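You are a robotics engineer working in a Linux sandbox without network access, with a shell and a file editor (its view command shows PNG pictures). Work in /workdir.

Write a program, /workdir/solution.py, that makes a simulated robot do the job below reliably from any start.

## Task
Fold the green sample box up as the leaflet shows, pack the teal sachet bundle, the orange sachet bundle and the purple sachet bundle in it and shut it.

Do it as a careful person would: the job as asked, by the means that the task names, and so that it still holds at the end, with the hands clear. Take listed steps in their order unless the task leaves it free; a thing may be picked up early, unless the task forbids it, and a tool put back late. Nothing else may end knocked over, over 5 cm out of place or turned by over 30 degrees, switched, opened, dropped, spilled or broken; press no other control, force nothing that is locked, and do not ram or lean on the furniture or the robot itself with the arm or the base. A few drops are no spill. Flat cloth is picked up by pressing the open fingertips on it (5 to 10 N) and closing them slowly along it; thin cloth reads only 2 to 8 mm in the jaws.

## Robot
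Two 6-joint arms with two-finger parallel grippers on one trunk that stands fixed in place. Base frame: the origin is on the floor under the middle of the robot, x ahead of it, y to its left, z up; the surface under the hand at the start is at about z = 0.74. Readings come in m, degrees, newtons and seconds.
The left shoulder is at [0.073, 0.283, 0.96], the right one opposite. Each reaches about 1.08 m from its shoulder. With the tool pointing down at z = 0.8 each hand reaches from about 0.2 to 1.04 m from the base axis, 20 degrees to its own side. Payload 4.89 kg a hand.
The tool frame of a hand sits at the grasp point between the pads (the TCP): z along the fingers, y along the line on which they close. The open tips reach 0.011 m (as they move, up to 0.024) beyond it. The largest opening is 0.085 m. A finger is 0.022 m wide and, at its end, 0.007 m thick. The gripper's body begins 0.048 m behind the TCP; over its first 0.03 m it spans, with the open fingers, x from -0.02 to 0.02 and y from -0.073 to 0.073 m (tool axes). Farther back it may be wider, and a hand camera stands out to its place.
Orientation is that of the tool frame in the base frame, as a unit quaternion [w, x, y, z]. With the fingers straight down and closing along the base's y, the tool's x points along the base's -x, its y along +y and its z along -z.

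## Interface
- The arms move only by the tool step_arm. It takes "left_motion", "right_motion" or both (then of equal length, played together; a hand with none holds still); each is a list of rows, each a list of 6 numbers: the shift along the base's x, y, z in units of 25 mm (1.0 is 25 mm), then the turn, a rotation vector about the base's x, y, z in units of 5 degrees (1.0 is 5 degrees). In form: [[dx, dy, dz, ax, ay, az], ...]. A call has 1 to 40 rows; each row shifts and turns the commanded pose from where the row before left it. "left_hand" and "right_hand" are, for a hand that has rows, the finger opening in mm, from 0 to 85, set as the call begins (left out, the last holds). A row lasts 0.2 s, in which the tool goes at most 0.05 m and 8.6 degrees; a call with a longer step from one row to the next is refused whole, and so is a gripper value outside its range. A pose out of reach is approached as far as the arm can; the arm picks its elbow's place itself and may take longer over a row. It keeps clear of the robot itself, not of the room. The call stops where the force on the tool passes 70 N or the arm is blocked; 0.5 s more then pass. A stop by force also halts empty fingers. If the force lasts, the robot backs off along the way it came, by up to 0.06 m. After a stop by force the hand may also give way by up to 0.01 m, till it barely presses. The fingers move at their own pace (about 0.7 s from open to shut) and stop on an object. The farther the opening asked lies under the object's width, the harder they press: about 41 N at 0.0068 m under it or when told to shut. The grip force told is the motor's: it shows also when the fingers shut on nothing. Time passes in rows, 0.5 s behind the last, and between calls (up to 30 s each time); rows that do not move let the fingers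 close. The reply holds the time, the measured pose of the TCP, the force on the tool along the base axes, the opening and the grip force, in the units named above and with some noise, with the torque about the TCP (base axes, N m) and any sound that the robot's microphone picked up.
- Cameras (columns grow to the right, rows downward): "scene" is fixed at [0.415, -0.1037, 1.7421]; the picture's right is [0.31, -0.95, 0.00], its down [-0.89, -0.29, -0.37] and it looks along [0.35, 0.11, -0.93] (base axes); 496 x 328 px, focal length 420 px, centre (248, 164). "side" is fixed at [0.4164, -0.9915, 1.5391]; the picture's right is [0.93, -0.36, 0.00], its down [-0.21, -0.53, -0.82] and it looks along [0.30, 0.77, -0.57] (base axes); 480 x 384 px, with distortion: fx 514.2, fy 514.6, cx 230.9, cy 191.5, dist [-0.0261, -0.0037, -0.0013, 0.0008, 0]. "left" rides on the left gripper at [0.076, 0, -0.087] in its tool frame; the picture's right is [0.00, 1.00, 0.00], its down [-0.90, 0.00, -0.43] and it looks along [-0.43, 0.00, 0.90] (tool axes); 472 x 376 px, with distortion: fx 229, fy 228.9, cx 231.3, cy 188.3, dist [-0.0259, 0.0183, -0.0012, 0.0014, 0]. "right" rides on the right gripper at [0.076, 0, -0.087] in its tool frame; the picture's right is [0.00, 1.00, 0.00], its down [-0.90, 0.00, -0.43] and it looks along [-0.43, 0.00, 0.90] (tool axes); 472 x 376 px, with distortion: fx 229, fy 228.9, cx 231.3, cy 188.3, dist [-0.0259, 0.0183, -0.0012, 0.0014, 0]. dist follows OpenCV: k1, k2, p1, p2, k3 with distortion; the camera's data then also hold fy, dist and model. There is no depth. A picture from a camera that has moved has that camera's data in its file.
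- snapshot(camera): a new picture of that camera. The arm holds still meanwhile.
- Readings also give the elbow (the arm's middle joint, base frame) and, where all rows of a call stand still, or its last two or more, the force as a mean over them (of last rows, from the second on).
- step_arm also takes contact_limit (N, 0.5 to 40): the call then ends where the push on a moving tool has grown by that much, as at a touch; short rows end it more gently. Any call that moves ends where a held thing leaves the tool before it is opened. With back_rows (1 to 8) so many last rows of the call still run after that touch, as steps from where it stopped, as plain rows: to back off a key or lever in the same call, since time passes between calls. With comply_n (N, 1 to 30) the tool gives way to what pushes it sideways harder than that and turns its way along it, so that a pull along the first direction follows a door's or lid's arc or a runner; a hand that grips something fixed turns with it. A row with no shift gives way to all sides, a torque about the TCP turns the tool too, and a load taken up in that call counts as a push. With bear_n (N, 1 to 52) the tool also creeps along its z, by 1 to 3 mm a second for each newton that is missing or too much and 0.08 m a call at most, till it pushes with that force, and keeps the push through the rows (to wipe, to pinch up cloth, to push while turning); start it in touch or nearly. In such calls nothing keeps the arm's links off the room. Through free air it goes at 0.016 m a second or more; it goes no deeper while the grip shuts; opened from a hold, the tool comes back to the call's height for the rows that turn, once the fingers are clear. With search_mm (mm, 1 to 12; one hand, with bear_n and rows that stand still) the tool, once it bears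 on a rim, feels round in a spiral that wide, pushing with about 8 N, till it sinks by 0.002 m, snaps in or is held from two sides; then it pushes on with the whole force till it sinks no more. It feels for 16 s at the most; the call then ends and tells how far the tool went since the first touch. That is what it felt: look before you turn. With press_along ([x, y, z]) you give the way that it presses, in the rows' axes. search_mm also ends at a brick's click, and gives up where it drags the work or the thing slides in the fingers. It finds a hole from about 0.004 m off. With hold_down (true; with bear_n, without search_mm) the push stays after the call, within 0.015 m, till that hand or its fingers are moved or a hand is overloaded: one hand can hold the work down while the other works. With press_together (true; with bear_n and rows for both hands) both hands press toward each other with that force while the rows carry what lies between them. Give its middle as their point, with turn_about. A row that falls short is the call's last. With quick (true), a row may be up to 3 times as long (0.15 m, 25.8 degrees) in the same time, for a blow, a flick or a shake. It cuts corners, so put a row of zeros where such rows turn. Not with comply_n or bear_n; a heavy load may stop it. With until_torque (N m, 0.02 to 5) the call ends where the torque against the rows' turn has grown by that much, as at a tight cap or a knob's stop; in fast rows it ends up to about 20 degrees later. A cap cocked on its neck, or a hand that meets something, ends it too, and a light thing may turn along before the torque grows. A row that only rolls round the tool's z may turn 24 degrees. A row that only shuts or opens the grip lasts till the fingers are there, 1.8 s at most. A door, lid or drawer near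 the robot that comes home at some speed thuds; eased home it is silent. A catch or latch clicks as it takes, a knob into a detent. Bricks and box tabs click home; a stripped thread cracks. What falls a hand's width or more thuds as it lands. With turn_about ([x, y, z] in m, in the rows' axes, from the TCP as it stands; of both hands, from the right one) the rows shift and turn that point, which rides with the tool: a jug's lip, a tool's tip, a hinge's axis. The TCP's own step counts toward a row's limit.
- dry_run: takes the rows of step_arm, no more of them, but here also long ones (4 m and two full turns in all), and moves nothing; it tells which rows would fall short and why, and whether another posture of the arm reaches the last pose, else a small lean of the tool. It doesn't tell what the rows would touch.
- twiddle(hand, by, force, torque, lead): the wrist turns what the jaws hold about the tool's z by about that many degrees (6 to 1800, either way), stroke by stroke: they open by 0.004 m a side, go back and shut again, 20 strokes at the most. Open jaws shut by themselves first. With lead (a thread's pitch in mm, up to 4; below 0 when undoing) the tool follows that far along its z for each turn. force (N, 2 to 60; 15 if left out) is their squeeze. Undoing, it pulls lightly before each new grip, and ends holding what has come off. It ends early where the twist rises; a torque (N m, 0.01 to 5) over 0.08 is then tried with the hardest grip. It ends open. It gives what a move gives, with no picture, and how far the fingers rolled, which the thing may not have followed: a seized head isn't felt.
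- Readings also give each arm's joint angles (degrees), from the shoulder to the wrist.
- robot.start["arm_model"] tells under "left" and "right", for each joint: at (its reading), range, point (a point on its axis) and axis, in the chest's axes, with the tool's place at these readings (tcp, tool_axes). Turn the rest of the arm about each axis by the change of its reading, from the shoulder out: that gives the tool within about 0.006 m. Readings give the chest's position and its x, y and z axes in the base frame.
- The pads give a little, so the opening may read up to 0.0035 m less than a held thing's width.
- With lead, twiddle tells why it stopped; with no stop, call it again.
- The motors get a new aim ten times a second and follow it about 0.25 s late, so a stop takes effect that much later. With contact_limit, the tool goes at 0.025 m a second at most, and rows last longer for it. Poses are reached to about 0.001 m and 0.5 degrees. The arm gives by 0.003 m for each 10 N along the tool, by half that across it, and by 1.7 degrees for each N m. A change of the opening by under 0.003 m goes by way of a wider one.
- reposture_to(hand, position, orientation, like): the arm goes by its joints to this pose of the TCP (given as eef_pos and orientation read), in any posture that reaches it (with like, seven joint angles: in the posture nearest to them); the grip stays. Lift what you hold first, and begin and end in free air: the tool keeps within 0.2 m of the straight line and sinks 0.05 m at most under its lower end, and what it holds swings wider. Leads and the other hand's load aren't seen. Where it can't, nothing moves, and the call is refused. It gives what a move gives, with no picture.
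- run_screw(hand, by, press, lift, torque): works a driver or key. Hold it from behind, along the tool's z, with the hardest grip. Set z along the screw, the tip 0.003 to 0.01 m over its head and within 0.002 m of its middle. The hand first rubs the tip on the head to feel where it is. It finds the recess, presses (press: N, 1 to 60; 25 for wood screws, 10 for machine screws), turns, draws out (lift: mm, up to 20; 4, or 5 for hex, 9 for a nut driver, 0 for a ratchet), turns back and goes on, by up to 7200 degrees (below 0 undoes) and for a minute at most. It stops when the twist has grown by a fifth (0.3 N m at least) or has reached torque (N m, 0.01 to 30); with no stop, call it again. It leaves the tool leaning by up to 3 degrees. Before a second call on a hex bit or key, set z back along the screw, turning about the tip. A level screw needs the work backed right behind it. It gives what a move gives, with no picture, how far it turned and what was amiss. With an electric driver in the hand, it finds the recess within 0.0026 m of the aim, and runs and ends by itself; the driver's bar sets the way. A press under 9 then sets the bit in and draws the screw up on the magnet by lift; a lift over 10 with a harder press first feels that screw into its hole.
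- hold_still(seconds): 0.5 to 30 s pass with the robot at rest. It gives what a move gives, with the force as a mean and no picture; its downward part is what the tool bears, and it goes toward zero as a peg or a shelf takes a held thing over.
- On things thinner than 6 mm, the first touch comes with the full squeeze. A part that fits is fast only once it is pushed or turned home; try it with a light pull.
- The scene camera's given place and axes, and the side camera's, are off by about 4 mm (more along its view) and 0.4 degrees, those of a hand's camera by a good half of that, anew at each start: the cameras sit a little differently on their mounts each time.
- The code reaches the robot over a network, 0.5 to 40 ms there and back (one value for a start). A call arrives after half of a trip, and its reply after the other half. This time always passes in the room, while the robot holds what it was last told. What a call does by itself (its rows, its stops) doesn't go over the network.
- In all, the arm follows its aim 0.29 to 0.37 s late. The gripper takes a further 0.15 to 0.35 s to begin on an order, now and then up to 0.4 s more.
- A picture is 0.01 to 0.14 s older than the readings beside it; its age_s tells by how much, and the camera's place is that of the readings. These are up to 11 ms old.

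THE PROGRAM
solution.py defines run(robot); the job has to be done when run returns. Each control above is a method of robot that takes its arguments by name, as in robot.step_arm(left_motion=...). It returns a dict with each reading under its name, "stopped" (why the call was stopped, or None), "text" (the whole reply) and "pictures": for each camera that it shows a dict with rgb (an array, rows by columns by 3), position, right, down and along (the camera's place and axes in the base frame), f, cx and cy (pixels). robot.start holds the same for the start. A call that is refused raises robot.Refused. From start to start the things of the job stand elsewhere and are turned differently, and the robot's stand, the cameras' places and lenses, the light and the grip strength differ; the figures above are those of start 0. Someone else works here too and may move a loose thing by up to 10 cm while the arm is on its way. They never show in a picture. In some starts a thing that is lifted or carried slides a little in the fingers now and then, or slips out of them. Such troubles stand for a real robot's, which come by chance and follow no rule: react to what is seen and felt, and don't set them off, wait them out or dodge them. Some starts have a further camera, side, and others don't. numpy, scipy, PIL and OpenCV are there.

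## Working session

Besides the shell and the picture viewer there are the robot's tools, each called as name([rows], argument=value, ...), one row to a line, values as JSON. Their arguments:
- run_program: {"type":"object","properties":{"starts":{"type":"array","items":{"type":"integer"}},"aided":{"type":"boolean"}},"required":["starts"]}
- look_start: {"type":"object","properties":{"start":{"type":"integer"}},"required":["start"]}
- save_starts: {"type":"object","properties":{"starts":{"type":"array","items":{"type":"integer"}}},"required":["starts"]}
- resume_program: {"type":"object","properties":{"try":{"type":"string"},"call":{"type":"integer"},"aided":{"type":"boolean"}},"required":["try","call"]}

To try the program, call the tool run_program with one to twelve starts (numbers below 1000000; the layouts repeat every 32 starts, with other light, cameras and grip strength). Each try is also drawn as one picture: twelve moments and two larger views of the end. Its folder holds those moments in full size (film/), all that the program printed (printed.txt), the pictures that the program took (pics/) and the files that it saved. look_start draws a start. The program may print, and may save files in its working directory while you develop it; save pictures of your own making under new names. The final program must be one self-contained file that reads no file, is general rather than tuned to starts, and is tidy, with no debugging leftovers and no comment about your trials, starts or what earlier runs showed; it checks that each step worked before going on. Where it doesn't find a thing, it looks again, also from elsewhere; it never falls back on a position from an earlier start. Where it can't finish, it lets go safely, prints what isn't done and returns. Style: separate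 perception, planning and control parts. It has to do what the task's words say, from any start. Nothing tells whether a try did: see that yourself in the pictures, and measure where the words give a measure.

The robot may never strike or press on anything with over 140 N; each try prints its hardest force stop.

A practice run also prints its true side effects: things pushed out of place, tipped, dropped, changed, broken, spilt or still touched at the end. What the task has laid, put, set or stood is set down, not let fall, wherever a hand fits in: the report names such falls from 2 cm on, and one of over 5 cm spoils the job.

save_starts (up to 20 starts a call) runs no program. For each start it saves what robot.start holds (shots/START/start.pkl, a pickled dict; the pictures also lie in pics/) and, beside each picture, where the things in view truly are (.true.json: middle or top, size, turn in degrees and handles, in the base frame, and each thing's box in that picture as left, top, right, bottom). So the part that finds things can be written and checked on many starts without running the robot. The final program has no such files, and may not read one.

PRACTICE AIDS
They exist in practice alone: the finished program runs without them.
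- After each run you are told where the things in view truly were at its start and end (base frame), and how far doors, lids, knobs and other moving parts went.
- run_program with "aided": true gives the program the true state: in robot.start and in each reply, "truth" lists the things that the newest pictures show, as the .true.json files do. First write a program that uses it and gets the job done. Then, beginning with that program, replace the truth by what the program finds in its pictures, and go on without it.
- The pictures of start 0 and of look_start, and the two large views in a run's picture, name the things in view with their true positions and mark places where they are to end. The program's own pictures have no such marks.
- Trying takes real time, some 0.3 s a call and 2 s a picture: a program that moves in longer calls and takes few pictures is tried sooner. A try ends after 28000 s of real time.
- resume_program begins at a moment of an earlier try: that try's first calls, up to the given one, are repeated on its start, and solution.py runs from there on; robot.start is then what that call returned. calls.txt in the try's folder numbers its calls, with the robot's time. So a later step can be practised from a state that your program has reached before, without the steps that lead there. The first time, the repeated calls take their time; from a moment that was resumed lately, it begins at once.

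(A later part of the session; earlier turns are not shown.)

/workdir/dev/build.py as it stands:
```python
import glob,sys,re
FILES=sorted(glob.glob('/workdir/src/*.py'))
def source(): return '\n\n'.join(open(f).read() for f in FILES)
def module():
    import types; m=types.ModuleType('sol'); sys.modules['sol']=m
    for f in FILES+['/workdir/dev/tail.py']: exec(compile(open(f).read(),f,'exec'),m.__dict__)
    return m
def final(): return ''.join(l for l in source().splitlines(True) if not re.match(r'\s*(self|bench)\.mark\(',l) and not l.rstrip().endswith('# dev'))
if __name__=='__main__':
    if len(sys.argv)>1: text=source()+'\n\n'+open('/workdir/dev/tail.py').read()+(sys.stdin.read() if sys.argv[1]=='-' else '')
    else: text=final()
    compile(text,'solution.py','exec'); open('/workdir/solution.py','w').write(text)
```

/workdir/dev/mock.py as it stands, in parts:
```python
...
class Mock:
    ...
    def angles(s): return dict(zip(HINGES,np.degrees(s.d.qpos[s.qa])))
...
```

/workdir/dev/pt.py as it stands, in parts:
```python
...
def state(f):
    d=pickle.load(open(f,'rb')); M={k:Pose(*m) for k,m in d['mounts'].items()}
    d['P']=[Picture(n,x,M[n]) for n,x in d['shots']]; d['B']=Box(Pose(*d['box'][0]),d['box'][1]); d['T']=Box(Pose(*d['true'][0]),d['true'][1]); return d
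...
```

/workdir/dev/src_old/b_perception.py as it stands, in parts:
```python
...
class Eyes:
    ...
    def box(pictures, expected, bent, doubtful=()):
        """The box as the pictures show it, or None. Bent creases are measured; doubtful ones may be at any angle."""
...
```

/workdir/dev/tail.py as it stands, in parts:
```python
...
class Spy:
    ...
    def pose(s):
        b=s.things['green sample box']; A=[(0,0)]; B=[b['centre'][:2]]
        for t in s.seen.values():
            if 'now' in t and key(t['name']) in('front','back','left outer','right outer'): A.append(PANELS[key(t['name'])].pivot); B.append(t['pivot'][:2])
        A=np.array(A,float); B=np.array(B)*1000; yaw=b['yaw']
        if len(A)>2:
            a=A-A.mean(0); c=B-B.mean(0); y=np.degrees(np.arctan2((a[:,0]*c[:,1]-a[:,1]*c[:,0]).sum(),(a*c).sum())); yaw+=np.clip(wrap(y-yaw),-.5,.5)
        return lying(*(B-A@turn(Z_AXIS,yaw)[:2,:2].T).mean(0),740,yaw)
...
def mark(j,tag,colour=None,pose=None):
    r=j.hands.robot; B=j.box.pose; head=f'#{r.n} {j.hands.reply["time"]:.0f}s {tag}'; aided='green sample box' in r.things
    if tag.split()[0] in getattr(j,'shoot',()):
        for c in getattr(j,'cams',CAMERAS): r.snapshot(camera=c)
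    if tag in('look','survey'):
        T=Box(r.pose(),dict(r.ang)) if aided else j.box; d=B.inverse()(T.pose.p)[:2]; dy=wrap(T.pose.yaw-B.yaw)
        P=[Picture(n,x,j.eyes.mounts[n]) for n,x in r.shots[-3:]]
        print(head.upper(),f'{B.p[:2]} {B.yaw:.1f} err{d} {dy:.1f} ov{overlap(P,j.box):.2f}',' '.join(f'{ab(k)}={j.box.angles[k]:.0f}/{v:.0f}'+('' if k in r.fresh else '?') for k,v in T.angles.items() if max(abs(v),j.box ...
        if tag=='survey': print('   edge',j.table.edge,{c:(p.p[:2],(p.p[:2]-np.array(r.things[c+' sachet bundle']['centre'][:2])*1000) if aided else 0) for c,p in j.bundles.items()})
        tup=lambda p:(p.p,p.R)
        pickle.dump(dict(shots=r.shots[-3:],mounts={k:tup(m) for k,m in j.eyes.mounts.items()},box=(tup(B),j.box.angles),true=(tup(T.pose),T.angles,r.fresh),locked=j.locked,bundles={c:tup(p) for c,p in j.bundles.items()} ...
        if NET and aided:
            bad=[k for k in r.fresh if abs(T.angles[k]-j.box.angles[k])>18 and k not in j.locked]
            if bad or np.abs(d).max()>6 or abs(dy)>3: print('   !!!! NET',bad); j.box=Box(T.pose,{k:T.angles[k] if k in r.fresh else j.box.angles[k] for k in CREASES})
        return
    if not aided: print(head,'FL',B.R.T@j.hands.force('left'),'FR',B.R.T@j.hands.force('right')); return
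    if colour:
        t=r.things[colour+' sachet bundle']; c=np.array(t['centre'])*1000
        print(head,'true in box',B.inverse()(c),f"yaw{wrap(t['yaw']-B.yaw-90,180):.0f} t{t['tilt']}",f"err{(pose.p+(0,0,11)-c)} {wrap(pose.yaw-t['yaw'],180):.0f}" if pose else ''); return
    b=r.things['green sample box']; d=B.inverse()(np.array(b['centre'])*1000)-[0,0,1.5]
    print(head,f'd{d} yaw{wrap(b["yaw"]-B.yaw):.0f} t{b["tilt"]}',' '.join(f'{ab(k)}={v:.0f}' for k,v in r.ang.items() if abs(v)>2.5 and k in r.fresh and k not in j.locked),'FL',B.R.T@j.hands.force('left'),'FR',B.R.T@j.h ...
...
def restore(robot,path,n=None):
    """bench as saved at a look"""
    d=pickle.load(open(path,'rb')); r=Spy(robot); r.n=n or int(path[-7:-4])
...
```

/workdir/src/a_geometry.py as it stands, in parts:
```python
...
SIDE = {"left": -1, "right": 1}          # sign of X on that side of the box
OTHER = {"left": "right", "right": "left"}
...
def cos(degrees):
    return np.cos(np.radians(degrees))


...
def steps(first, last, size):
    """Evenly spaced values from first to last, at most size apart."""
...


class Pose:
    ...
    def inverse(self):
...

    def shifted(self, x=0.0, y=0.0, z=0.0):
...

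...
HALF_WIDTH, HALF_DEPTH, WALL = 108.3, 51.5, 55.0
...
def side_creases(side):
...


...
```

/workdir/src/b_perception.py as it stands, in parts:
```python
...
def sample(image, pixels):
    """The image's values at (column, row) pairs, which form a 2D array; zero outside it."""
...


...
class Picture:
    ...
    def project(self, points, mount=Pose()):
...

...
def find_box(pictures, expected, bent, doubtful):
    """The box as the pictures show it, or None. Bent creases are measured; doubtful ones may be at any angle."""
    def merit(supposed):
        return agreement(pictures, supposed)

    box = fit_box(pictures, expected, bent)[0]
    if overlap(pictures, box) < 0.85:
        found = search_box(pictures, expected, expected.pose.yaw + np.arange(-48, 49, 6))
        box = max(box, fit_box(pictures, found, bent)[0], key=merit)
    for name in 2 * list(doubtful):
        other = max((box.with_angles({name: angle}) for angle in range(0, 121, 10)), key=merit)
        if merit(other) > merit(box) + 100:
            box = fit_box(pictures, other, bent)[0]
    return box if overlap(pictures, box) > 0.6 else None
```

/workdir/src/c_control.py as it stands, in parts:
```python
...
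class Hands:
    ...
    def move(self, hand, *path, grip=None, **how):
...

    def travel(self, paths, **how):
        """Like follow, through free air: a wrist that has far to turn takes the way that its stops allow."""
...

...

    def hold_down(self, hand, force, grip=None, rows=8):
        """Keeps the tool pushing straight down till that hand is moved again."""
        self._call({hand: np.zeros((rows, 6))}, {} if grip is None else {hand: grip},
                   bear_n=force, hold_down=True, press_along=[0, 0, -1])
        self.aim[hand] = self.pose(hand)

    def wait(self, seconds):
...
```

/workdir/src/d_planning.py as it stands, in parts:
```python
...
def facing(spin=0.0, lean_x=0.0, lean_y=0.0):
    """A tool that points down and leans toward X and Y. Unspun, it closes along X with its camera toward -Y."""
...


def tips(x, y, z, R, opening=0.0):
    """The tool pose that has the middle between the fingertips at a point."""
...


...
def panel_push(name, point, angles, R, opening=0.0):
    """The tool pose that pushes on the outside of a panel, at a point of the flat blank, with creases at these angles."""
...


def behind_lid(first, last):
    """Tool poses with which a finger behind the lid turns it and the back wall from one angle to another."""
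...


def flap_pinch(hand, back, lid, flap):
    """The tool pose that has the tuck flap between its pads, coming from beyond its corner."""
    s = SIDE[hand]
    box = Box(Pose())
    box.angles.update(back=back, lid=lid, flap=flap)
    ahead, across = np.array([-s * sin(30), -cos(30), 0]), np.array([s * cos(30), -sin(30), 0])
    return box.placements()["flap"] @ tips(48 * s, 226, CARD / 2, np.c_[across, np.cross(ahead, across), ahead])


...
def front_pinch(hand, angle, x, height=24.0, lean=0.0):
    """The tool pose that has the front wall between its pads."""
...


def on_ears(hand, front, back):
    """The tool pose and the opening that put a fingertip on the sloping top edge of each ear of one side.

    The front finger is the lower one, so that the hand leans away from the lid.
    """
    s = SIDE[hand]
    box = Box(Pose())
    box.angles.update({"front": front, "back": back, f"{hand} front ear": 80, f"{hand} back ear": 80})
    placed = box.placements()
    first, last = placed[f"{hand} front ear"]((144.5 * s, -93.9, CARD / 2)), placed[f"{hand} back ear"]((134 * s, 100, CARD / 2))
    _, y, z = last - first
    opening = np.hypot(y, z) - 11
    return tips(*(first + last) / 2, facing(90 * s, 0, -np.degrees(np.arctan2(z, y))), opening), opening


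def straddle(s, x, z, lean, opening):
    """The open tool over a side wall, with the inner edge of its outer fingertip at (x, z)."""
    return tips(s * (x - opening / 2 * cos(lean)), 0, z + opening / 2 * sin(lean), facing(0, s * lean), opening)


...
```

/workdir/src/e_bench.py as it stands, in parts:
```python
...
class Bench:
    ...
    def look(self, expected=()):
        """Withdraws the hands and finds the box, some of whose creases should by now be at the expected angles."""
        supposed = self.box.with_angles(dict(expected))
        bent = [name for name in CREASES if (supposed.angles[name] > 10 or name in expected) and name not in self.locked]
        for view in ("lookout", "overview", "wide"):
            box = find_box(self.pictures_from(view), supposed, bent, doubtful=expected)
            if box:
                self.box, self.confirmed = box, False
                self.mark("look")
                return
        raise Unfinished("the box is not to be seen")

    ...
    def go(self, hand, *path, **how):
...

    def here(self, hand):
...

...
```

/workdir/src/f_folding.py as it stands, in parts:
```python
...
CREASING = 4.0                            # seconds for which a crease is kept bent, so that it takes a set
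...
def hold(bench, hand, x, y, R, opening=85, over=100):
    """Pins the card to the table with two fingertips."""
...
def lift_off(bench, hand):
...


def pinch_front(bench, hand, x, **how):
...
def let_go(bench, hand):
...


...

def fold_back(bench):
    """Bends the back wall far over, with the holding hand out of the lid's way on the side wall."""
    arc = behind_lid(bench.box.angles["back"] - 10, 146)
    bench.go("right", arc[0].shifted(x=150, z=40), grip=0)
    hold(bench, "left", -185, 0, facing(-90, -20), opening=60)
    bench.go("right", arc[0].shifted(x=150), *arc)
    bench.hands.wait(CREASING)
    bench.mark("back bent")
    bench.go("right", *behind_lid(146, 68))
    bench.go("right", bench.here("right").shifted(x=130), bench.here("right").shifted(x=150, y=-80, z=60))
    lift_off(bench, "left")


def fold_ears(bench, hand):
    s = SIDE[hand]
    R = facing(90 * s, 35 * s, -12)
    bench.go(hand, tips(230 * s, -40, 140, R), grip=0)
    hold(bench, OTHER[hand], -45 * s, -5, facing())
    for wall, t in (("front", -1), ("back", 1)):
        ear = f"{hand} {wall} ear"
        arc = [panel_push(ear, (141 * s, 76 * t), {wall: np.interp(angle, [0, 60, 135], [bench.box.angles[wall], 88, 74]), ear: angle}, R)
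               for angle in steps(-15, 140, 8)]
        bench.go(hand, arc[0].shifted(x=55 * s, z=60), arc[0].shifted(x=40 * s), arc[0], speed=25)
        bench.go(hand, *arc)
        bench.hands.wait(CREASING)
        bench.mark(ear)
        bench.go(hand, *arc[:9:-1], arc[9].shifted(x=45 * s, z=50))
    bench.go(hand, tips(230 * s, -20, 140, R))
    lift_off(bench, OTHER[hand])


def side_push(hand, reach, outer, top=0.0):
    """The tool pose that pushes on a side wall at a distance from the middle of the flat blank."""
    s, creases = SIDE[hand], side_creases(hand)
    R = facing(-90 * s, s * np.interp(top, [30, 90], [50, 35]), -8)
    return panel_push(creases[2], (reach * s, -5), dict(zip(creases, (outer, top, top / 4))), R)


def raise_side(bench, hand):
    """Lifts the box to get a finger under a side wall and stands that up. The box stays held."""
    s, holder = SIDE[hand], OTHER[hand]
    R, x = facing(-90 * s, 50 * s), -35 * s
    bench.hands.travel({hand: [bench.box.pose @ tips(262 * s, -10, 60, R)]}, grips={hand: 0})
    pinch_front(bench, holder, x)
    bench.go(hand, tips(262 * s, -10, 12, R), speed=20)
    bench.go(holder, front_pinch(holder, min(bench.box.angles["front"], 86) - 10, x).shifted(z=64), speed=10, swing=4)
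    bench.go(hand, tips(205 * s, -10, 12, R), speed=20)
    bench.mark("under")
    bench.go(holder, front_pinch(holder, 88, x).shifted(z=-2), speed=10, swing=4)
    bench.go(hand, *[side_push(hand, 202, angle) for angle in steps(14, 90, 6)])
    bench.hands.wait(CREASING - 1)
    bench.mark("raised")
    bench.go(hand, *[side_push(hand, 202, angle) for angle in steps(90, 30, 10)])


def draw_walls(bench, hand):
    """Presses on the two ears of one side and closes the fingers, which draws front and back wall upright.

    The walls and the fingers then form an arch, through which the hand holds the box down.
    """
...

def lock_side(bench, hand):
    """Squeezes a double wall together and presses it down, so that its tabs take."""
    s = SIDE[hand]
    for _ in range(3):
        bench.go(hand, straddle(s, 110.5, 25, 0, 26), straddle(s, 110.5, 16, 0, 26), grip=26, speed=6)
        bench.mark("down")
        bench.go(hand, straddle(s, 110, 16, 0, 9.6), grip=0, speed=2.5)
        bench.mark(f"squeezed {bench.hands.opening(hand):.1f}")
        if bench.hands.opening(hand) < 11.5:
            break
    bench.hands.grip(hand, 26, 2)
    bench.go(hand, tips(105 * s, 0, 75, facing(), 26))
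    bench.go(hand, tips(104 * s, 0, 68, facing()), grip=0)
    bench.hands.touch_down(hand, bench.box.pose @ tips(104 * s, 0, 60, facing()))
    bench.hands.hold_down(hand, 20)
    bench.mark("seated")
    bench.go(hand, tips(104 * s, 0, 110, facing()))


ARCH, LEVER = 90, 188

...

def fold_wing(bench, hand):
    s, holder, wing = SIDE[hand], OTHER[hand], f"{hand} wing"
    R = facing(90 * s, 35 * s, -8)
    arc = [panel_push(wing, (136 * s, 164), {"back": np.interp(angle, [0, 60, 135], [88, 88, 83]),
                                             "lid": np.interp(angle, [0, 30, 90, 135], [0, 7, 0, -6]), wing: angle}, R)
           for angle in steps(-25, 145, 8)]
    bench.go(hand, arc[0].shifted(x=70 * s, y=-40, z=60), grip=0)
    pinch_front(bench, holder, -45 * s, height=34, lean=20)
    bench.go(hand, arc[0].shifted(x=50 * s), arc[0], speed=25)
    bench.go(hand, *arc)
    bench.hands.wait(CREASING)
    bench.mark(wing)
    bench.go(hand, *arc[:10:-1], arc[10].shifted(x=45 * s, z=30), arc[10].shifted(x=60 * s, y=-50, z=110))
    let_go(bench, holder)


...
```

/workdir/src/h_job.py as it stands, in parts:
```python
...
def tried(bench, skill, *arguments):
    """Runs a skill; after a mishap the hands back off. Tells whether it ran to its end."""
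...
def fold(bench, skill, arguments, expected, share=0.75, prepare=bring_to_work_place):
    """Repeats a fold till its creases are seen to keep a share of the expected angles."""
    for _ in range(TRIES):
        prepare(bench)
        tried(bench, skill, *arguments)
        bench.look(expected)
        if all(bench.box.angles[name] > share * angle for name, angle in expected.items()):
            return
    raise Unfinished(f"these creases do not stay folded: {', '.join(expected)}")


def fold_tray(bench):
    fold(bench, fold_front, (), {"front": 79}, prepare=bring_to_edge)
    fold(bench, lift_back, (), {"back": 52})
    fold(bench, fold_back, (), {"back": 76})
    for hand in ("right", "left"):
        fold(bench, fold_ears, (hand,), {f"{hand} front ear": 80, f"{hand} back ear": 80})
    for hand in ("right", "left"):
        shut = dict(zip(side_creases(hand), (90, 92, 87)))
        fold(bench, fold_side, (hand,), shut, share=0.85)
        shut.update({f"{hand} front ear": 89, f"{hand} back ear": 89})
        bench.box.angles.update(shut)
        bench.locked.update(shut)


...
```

resume_program(try="038_start0", call=61, aided=true)

```text
start 0: the program ran to its end; ended at 307 s after 98 calls; force stops 0; side effects: sample left inner is still touched; picture: runs/043_start0/film.png
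truly, at the start (base frame, m): green sample box middle [0.701, -0.052, 0.741], turned -75.0 degrees; teal sachet bundle middle [0.761, 0.212, 0.751], turned -124.0 degrees; green sample box inside top [0.704, -0.051, 0.743], turned -75.0 degrees; orange sachet bundle middle [0.944, 0.346, 0.751], turned 16.0 degrees; purple sachet bundle middle [0.915, -0.265, 0.751], turned 174.0 degrees; green sample box right front ear middle [0.659, -0.195, 0.741], turned to -0.0 degrees (shut 90.0, open 0.0); green sample box right inner wall middle [0.752, -0.242, 0.741], turned to 0.0 degrees (shut 90.0, open 0.0); green sample box right wall top middle [0.744, -0.213, 0.741], turned to 0.0 degrees (shut 90.0, open 0.0); green sample box right outer wall middle [0.736, -0.183, 0.741], turned to -0.0 degrees (shut 90.0, open 0.0); green sample box right back ear middle [0.809, -0.154, 0.741], turned to 0.0 degrees (shut 90.0, open 0.0); green sample box front wall middle [0.625, -0.072, 0.741], turned to 0.0 degrees (shut 90.0, open 0.0); green sample box left inner wall middle [0.649, 0.138, 0.741], turned to 0.0 degrees (shut 90.0, open 0.0); green sample box left wall top middle [0.657, 0.11, 0.741], turned to -0.0 degrees (shut 90.0, open 0.0); green sample box left back ear middle [0.742, 0.092, 0.741], turned to 0.0 degrees (shut 90.0, open 0.0); green sample box left outer wall middle [0.665, 0.08, 0.741], turned to -0.0 degrees (shut 90.0, open 0.0); green sample box left lid wing middle [0.822, 0.102, 0.741], turned to 0.0 degrees (shut 90.0, open 0.0)
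truly, at the end (base frame, m): green sample box middle [0.651, -0.032, 0.742], turned -87.0 degrees; teal sachet bundle middle [0.78, 0.239, 0.751], turned -125.0 degrees; green sample box inside top [0.655, -0.032, 0.743], turned -87.0 degrees; orange sachet bundle middle [0.944, 0.346, 0.751], turned 16.0 degrees; purple sachet bundle middle [0.941, -0.26, 0.751], turned 173.0 degrees; green sample box left inner wall middle [0.64, 0.165, 0.741], turned to 1.1 degrees (shut 90.0, open 0.0); green sample box left wall top middle [0.642, 0.135, 0.741], turned to -1.0 degrees (shut 90.0, open 0.0); green sample box left outer wall middle [0.644, 0.104, 0.742], turned to -0.0 degrees (shut 90.0, open 0.0); green sample box left back ear middle [0.699, 0.098, 0.767], turned to -1.2 degrees (shut 90.0, open 0.0); green sample box left front ear middle [0.58, 0.091, 0.765], turned to -18.0 degrees (shut 90.0, open 0.0); green sample box right lid wing middle [0.714, -0.145, 0.847], turned to 0.0 degrees (shut 90.0, open 0.0); green sample box tuck flap middle [0.703, -0.029, 0.92], turned to 1.5 degrees (shut 90.0, open 0.0); green sample box left lid wing middle [0.701, 0.088, 0.846], turned to 0.0 degrees (shut 90.0, open 0.0); green sample box lid middle [0.707, -0.029, 0.846], turned to 10.6 degrees (shut 90.0, open 0.0); green sample box right back ear middle [0.713, -0.156, 0.767], turned to -1.2 degrees (shut 90.0, open 0.0); green sample box back wall middle [0.706, -0.029, 0.769], turned to 82.3 degrees (shut 90.0, open 0.0)
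truly, parts that move: green sample box right front ear turns from 90 (shut) to 0 (open) degrees: -0 at the start, -48.8 to -0 on the way, -17.9 at the end; green sample box right inner wall turns from 90 (shut) to 0 (open) degrees: 0 at the start, -0.1 to 0 on the way, -0.1 at the end; green sample box right wall top turns from 90 (shut) to 0 (open) degrees: 0 at the start, -0.1 to 0 on the way, -0.1 at the end; green sample box right outer wall turns from 90 (shut) to 0 (open) degrees: -0 at the start, -0 to 1 on the way, 0.5 at the end; green sample box right back ear turns from 90 (shut) to 0 (open) degrees: 0 at the start, -1.2 to 0.5 on the way, -1.2 at the end; green sample box front wall turns from 90 (shut) to 0 (open) degrees: 0 at the start, 0 to 152.1 on the way, 77.2 at the end; green sample box left inner wall turns from 90 (shut) to 0 (open) degrees: 0 at the start, 0 to 1.1 on the way, 1.1 at the end; green sample box left wall top turns from 90 (shut) to 0 (open) degrees: -0 at the start, -1 to -0 on the way, -1 at the end
#89 156s f 140 d[ 0.1  2.  -0.5] yaw1 t0 front=136 lfe=-3 rfe=-3 FL [-2.  -6.9 34.1] FR [ 0.7 -4.5  3.1] sp172
#92 162s f rest d[ 0.1  2.  -0.5] yaw1 t0 front=81 FL [-1.6 -6.3 34. ] FR [-0.1  0.1 -0.1] sp363
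#95 170s f 150 d[ 1.   5.1 -0.5] yaw2 t0 front=142 lfe=-17 rfe=-17 FL [-0.6 -1.8 34.3] FR [ 0.8 -8.   5.7] sp351
#98 176s f rest d[ 1.   5.1 -0.5] yaw2 t0 front=84 lfe=-5 rfe=-5 FL [-0.6 -2.1 34.7] FR [-0. -0.  0.] sp351
#101 185s f 160 d[ 0.9  8.1 -0.5] yaw3 t0 front=152 lfe=-49 rfe=-49 FL [-1.4  3.  34.9] FR [  1.9 -11.4   7.6] sp337
#104 191s f rest d[ 0.9  8.1 -0.5] yaw3 t0 front=90 lfe=-24 rfe=-24 FL [-1.4  2.3 35.5] FR [-0.1 -0.1 -0. ] sp337
#111 197S LOOK [653.4 -37.3] -89.1 err[-0.2  1. ] -0.1 ov0.95 front=91/90 lfe=0/-24 rfe=0/-24 cpu5
   !!!! NET ['left front ear', 'right front ear']
#143 268s b 146 d[0.5 0.8 0.5] yaw-0 t0 front=77 lid=8 lfe=-18 rfe=-18 FL [-0.9 -4.5 34.7] FR [-0.4  0.5  0.8] sp98
#146 275s b rest d[0.5 0.8 0.5] yaw-0 t0 back=75 lfe=-18 FL [-0.9 -4.3 34.7] FR [ 0.1 -0.   0.1] sp170
#149 283s b 154 d[0.5 0.8 0.5] yaw-0 t0 front=77 lid=13 lfe=-18 lbe=-6 rfe=-18 FL [-1.1 -4.1 34.7] FR [-0.   0.4  1.4] sp170
#152 291s b rest d[0.5 0.8 0.5] yaw-0 t0 back=80 lfe=-18 FL [-0.9 -3.9 34.7] FR [ 0.2 -0.   0.1] sp170
#155 300s b 162 d[0.5 0.8 0.5] yaw-0 t0 front=77 lid=24 flap=3 lfe=-18 lbe=-7 rfe=-18 FL [-0.9 -3.8 34.6] FR [-0.5  0.5  1.4] sp170
#158 307s b rest d[0.5 0.8 0.5] yaw-0 t0 back=82 lid=11 lfe=-18 FL [-0.9 -3.8 34.6] FR [ 0.2 -0.1 -0.2] sp170
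```

```bash
cd /workdir; python3 - <<'E'
p='src/d_planning.py'; s=open(p).read()
a=s.index('def on_ears'); b=s.index('def straddle')
s=s[:a]+'''def side_push(hand, reach, outer, top=0.0):
    """The tool pose that pushes on a side wall, at a distance from the middle of the flat blank."""
    s, creases = SIDE[hand], side_creases(hand)
    R = facing(-90 * s, s * np.interp(top, [30, 90], [50, 35]), -8)
    return panel_push(creases[2], (reach * s, -5), dict(zip(creases, (outer, top, top / 5))), R)


'''+s[b:]
s=s.replace('''def flap_pinch(''','''def on_back(angle, overhang):
    """The tool pose that bears on the overturned back wall or lid, at a level distance from the crease."""
    return panel_push("back", (20, HALF_DEPTH - overhang / cos(angle)), {"back": angle}, facing(0, np.interp(overhang, [40, 130], [8, 45]), 8))


def flap_pinch(''')
open(p,'w').write(s)

p='src/f_folding.py'; s=open(p).read()
a=s.index('def fold_back'); b=s.index('def fold_ears')
s=s[:a]+'''def fold_back(bench):
    """Bends the back wall so far over that it stays upright, with the holding hand out of the lid's way on the side wall."""
    arc = behind_lid(min(bench.box.angles["back"], 80) - 10, 135)
    inward = [on_back(137, overhang) for overhang in (125, 80, 38)]
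    bench.go("right", arc[0].shifted(x=150, z=40), grip=0)
    hold(bench, "left", -185, 0, facing(-90, -20), opening=60)
    bench.go("right", arc[0].shifted(x=150), *arc, *inward, speed=25)
    bench.mark("b inward")
    bench.hands.reach("right", bench.box.pose @ on_back(DEPTH, 38))
    bench.hands.wait(CREASING)
    bench.mark(f"b bent {(bench.box.pose.inverse() @ bench.hands.pose('right')).p - on_back(DEPTH, 38).p}")
    bench.go("right", inward[-1], speed=6)
    bench.go("right", *inward[::-1], *behind_lid(135, 82), speed=25)
    bench.go("right", bench.here("right").shifted(x=130), bench.here("right").shifted(x=150, y=-80, z=60))
    lift_off(bench, "left")


'''+s[b:]
s=s.replace('''               for angle in steps(-15, 140, 8)]''','''               for angle in steps(min(bench.box.angles[ear], 0) - 18, 140, 8)]''')
s=s.replace('''[bench.box.angles[wall], 88, 74]), ear: angle}, R)''','''[leaning, 89, min(leaning, 88) - 5]), ear: angle}, R)''')
s=s.replace('''        ear = f"{hand} {wall} ear"
''','''        ear, leaning = f"{hand} {wall} ear", bench.box.angles[wall]
''')
s=s.replace("*arc[:9:-1], arc[9].shifted(x=45 * s, z=50))","*arc[:-12:-1], arc[-12].shifted(x=45 * s, z=50))")
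a=s.index('def side_push'); b=s.index('def lock_side')
s=s[:a]+'''def raise_side(bench, hand):
    """Lifts the box to get a finger under a side wall, stands that up and bends its top over. The box stays held."""
    s, holder = SIDE[hand], OTHER[hand]
    R, x = facing(-90 * s, 50 * s), -35 * s
    bench.hands.travel({hand: [bench.box.pose @ tips(262 * s, -10, 60, R)]}, grips={hand: 0})
    pinch_front(bench, holder, x)
    bench.go(hand, tips(262 * s, -10, 12, R), speed=20)
    bench.go(holder, front_pinch(holder, min(bench.box.angles["front"], 86) - 10, x).shifted(z=64), speed=10, swing=4)
    bench.go(hand, tips(205 * s, -10, 12, R), speed=20)
    bench.mark("under")
    bench.go(holder, front_pinch(holder, 89, x).shifted(z=-2), speed=10, swing=4)
    over = [side_push(hand, 178, 91, angle) for angle in steps(0, 96, 8)]
    bench.go(hand, *[side_push(hand, 202, angle) for angle in steps(14, 80, 6)])
    bench.mark("raised")
    bench.go(hand, *over, speed=6)
    bench.hands.wait(CREASING - 1)
    bench.mark("top bent")
    bench.go(hand, *over[::-2], tips(155 * s, -10, 55, R), tips(205 * s, -10, 70, R), speed=15)


'''+s[b:]
a=s.index('ARCH, LEVER'); b=s.index('def fold_wing')
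s=s[:a]+'''DEPTH = 157


def fold_side(bench, hand):
    """Folds a side wall up, over the ears and down inside."""
    s = SIDE[hand]
    raise_side(bench, hand)
    bench.go(hand, straddle(s, 190, 45, 48, 46), grip=46)
    bench.go(hand, straddle(s, 147, 54, 48, 46), straddle(s, 128, 53, 48, 46), straddle(s, 110, 45, 48, 46), speed=7)
    bench.mark("over")
    bench.go(hand, *[straddle(s, 110, np.interp(lean, [14, 48], [36, 45]), lean, 46) for lean in steps(48, 14, 4)])
    bench.mark("straddle")
    bench.go(hand, straddle(s, 110, 30, 7, 35), grip=35)
    lock_side(bench, hand)
    let_go(bench, OTHER[hand])


'''+s[b:]
open(p,'w').write(s)

p='src/c_control.py'; s=open(p).read()
s=s.replace('''    def hold_down(''','''    def reach(self, hand, pose):
        """Presses the tool down to a pose, making up for the way in which the arm gives."""
        self.move(hand, pose, speed=4)
        for _ in range(2):
            self.move(hand, self.aim[hand].shifted(z=min(pose.p[2] - self.pose(hand).p[2], 0)), speed=4, contact_limit=15)

    def hold_down(''')
open(p,'w').write(s)

p='src/e_bench.py'; s=open(p).read()
s=s.replace("(supposed.angles[name] > 10 or","(abs(supposed.angles[name]) > 10 or")
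open(p,'w').write(s)
p='src/b_perception.py'; s=open(p).read()
s=s.replace("for angle in range(0, 121, 10)","for angle in range(-50 * (\"ear\" in name), 121, 10)")
open(p,'w').write(s)
p='src/h_job.py'; s=open(p).read()
s=s.replace("> share * angle for name, angle in expected.items()):","> share * angle for name, angle in expected.items() if angle > 0):")
s=s.replace('''{"back": 76})''','''{"back": 93, "left back ear": -30, "right back ear": -30}, share=0.95)''')
open(p,'w').write(s)
p='dev/tail.py'; s=open(p).read()
s=s.replace("max(abs(v),j.box.angles[k])>4","max(abs(v),abs(j.box.angles[k]))>4")
open(p,'w').write(s)
E
python3 dev/build.py - <<'E'
def run(robot):
    global QUIET
    j=restore(robot,'/workdir/runs/038_start0/state_061.pkl')
    QUIET=True
    j.look()
    fold(j, fold_front, (), {"front": 79}, prepare=bring_to_edge)
    fold(j, lift_back, (), {"back": 52})
    j.shoot=('b','raised','top','straddle','seated'); j.cams=('side','left')
    fold(j, fold_back, (), {"back": 93, "left back ear": -30, "right back ear": -30}, share=0.9)
    for hand in ("right", "left"):
        fold(j, fold_ears, (hand,), {f"{hand} front ear": 80, f"{hand} back ear": 80})
    for hand in ("right", "left"):
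        n=j.hands.clicks
        tried(j,fold_side,hand)
        j.look(dict(zip(side_creases(hand),(90,92,87))))
        if j.hands.clicks==n: return
E
```

```text
(no output)
```

resume_program(try="038_start0", call=61, aided=true)

```text
start 0: the program ran to its end; ended at 392 s after 149 calls; force stops 0; side effects: none; picture: runs/044_start0/film.png
truly, at the start (base frame, m): green sample box middle [0.701, -0.052, 0.741], turned -75.0 degrees; teal sachet bundle middle [0.761, 0.212, 0.751], turned -124.0 degrees; green sample box inside top [0.704, -0.051, 0.743], turned -75.0 degrees; orange sachet bundle middle [0.944, 0.346, 0.751], turned 16.0 degrees; purple sachet bundle middle [0.915, -0.265, 0.751], turned 174.0 degrees; green sample box right front ear middle [0.659, -0.195, 0.741], turned to -0.0 degrees (shut 90.0, open 0.0); green sample box right inner wall middle [0.752, -0.242, 0.741], turned to 0.0 degrees (shut 90.0, open 0.0); green sample box right wall top middle [0.744, -0.213, 0.741], turned to 0.0 degrees (shut 90.0, open 0.0); green sample box right outer wall middle [0.736, -0.183, 0.741], turned to -0.0 degrees (shut 90.0, open 0.0); green sample box right back ear middle [0.809, -0.154, 0.741], turned to 0.0 degrees (shut 90.0, open 0.0); green sample box front wall middle [0.625, -0.072, 0.741], turned to 0.0 degrees (shut 90.0, open 0.0); green sample box left inner wall middle [0.649, 0.138, 0.741], turned to 0.0 degrees (shut 90.0, open 0.0); green sample box left wall top middle [0.657, 0.11, 0.741], turned to -0.0 degrees (shut 90.0, open 0.0); green sample box left back ear middle [0.742, 0.092, 0.741], turned to 0.0 degrees (shut 90.0, open 0.0); green sample box left outer wall middle [0.665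, 0.08, 0.741], turned to -0.0 degrees (shut 90.0, open 0.0); green sample box left lid wing middle [0.822, 0.102, 0.741], turned to 0.0 degrees (shut 90.0, open 0.0)
truly, at the end (base frame, m): green sample box middle [0.621, -0.008, 0.741], turned -80.0 degrees; teal sachet bundle middle [0.78, 0.239, 0.751], turned -125.0 degrees; green sample box inside top [0.625, -0.007, 0.743], turned -80.0 degrees; orange sachet bundle middle [0.944, 0.346, 0.751], turned 16.0 degrees; purple sachet bundle middle [0.941, -0.26, 0.751], turned 173.0 degrees; green sample box tuck flap middle [0.712, 0.007, 0.916], turned to 1.1 degrees (shut 90.0, open 0.0); green sample box left lid wing middle [0.677, 0.12, 0.844], turned to -0.4 degrees (shut 90.0, open 0.0); green sample box right lid wing middle [0.716, -0.111, 0.844], turned to 0.0 degrees (shut 90.0, open 0.0); green sample box right inner wall middle [0.644, -0.144, 0.808], turned to 45.3 degrees (shut 90.0, open 0.0); green sample box lid middle [0.696, 0.005, 0.844], turned to -0.1 degrees (shut 90.0, open 0.0); green sample box right wall top middle [0.646, -0.156, 0.781], turned to 34.0 degrees (shut 90.0, open 0.0); green sample box left back ear middle [0.639, 0.109, 0.772], turned to 69.0 degrees (shut 90.0, open 0.0); green sample box right front ear middle [0.605, -0.121, 0.772], turned to 80.0 degrees (shut 90.0, open 0.0); green sample box right back ear middle [0.676, -0.112, 0.772], turned to 73.8 degrees (shut 90.0, open 0.0); green sample box left front ear middle [0.569, 0.093, 0.772], turned to 80.7 degrees (shut 90.0, open 0.0); green sample box right outer wall middle [0.643, -0.135, 0.76], turned to 41.5 degrees (shut 90.0, open 0.0)
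truly, parts that move: green sample box right front ear turns from 90 (shut) to 0 (open) degrees: -0 at the start, -2.9 to 139 on the way, 80 at the end; green sample box right inner wall turns from 90 (shut) to 0 (open) degrees: 0 at the start, 0 to 112.7 on the way, 45.3 at the end; green sample box right wall top turns from 90 (shut) to 0 (open) degrees: 0 at the start, 0 to 79.6 on the way, 34 at the end; green sample box right outer wall turns from 90 (shut) to 0 (open) degrees: -0 at the start, -0 to 90.7 on the way, 41.5 at the end; green sample box right back ear turns from 90 (shut) to 0 (open) degrees: 0 at the start, -24.7 to 129.8 on the way, 73.8 at the end; green sample box front wall turns from 90 (shut) to 0 (open) degrees: 0 at the start, 0 to 135.9 on the way, 78.5 at the end; green sample box left inner wall turns from 90 (shut) to 0 (open) degrees: 0 at the start, 0 to 1 on the way, 0.7 at the end; green sample box left wall top turns from 90 (shut) to 0 (open) degrees: -0 at the start, -0.9 to -0 on the way, -0.8 at the end
   !!!! NET ['right top', 'right inner']
```

```bash
cd /workdir; sed -n '/back up/,$p' runs/044_start0/log.txt | cut -c1-190
```

```text
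#96 172s back up d[-8.1 -2.6 -0.5] yaw4 t0 front=75 back=98 lid=8 FL [-4.2 -4.8 32.9] FR [-0.2  0.9  0.3] sp112
#103 181S LOOK [643.5 -27.6] -87.4 err[0.4 0.8] -0.1 ov0.94 front=76/75? back=52/52? cpu5
#110 201s b inward d[0.4 0.4 0.5] yaw0 t0 front=75 back=135 FL [ 2.8 -4.6 33.7] FR [-0.1 -0.3  3.4] sp112
#116 210s b bent [-0.4  6.9  4.7] d[ 0.4  0.4 -0.5] yaw-1 t0 front=75 back=147 lbe=-25 rbe=-25 FL [ 2.2 -4.1 35.5] FR [ 1.2  1.1 14. ] sp188
   #122 STOP stopped in row 3 (left hand): the held thing left the tool; the commanded pose is now the 
#127 223S LOOK [642.9 -27.8] -87.8 err[-0.   1.1] -0.1 ov0.95 front=77/75? back=87/86? lbe=-12/-10 rbe=-11/-10 cpu9
#136 249s right front ear d[ 0.3  2.1 -0.5] yaw-0 t0 front=71 back=86 lbe=-10 rfe=139 rbe=-10 FL [-3.9 -7.2 34.1] FR [0.3 0.7 0.5] sp187
#140 265s right back ear d[-2.7  2.2 -0.5] yaw-0 t0 front=71 back=78 lbe=-10 rfe=80 rbe=129 FL [-4.3 -3.8 33.3] FR [ 0.7 -0.3  0. ] sp289
   #143 STOP stopped in row 3 (left hand): the held thing left the tool; the commanded pose is now the 
#148 275S LOOK [644.2 -24.9] -87.7 err[0.2 0.8] -0.2 ov0.93 front=73/71? back=78/78? lbe=-10/-10 rfe=81/80 rbe=79/74 cpu12
#157 302s left front ear d[-0.8  0.8 -0.5] yaw-0 t0 front=66 back=78 lfe=140 lbe=-10 rfe=80 rbe=74 FL [-0.5  0.5  0.2] FR [ 3.  -6.8 35.1] sp210
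#161 318s left back ear d[10.2  1.4 -0.5] yaw-0 t0 front=66 back=88 lfe=81 lbe=121 lw=-4 rfe=80 rbe=74 FL [-15.2   0.7  -1.4] FR [11.7  0.2 34. ] sp293
   #164 STOP stopped in row 3 (right hand): the held thing left the tool; the commanded pose is now the
#169 328S LOOK [644.7 -34.2] -88.0 err[-0.2  0.7] -0.2 ov0.94 front=68/66? back=86/86? lfe=81/81 lbe=79/69 rfe=82/80 rbe=79/74 cpu15
#175 342s pinched 2.7 d[-0.1  3.3  0.5] yaw-0 t1 front=67 back=85 lfe=81 lbe=69 rfe=80 FL [0.1 0.  0.1] FR [ 0.   0.  -0.1] sp231
#178 347s under d[-2.2 -0.6 65.5] yaw-0 t2 front=60 back=84 lfe=81 lbe=69 rfe=80 rbe=74 FL [ 0.7 -1.3 -0.6] FR [0.2 0.5 0.3] sp323
#180 352s raised d[-1.2 -0.6 -0.5] yaw-0 t0 front=89 back=77 lfe=81 lbe=69 rfe=88 rbe=85 ro=76 rt=7 ri=6 FL [-0.1 -1.   6.4] FR [2.4 0.  0.1] sp250
#184 360s top bent d[-3.2  0.4 -0.5] yaw1 t0 front=89 back=80 lfe=81 lbe=69 rfe=96 rbe=100 ro=91 rt=80 ri=15 FL [-5.1 -0.3  5.8] FR [ 4.5 -1.  10.3] sp347
#189 370s over d[-1.2 -0.6  0.5] yaw-0 t0 front=89 back=77 lfe=81 lbe=69 rfe=89 rbe=89 ro=87 rt=53 ri=5 FL [ 0.4 -1.6  6.2] FR [0.2 1.  0.5] sp326
#190 372s straddle d[-1.2 -0.6  0.5] yaw-0 t0 front=89 back=78 lfe=81 lbe=69 rfe=89 rbe=91 ro=88 rt=75 ri=35 FL [1.7 1.  4.6] FR [ 0.4 -1.3  2.5] sp289
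   #194 STOP stopped in row 4 (right hand): the held thing left the tool; the commanded pose is now the
#195 376s down d[-0.2 -0.7  0.5] yaw-0 t0 front=89 back=78 lfe=81 lbe=69 rfe=89 rbe=89 ro=89 rt=67 ri=91 FL [ 0.1 -0.   0.7] FR [-1.   0.7  1.8] sp269
#196 378s squeezed 9.2 d[ 0.8 -0.7  0.5] yaw-0 t0 front=89 back=79 lfe=81 lbe=69 rfe=90 rbe=90 ro=90 rt=67 ri=113 FL [2.4 0.4 0.8] FR [-1.4 -0.5  2. ] sp271
#201 385s seated d[-3.2 -0.6  0.5] yaw1 t0 front=89 back=80 lfe=81 lbe=69 rfe=81 rbe=75 ro=28 rt=76 ri=46 FL [-3.6 -0.3  0.7] FR [ 6.1 -1.3 11.1] sp264
#210 392S LOOK [620.7  -7.7] -80.3 err[0.6 0.4] -0.2 ov0.95 front=80/78? back=77/77 lfe=81/81 lbe=74/69 rfe=83/80 rbe=76/74 ro=45/42 rt=-4/34 ri=81/45 cpu24
   !!!! NET ['right top', 'right inner']
```

```bash
cd /workdir; ls runs/044_start0/pics | tail -32 | grep png | tr '\n' ' '; python3 - <<'E'
import sys; sys.path.insert(0,'dev')
from pt import *
d=state('runs/038_start0/state_061.pkl'); T=d['T'].pose
ims=[]
for p in d['P'][1:]:
    s=SIDE[p.name]
    X,Y=np.meshgrid(np.arange(85,240,.25)*s,np.arange(70,-70,-.25))
    im=sample(p.rgb,p.project(T(np.stack([X,Y,X*0+3],-1))))
    im=np.clip(im*260,0,255).astype(np.uint8)[...,::-1].copy()
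    for x in range(100,240,10): cv2.line(im,((x-85)*4,0),((x-85)*4,8),(0,0,255)); cv2.putText(im,str(x),((x-85)*4-10,20),0,.35,(0,0,255))
    for y in range(-60,61,20): cv2.putText(im,str(y),(0,(70-y)*4+4),0,.35,(0,0,255))
    ims.append(im)
cv2.imwrite('/tmp/a.png',np.hstack(ims))
E
```

```text
178_scene.png 196_scene.png 197_left.png 198_right.png 202_scene.png 210_side.png 211_left.png 215_side.png 216_left.png 221_side.png 222_left.png 233_side.png 234_left.png 239_scene.png 240_left.png 241_right.png 
```

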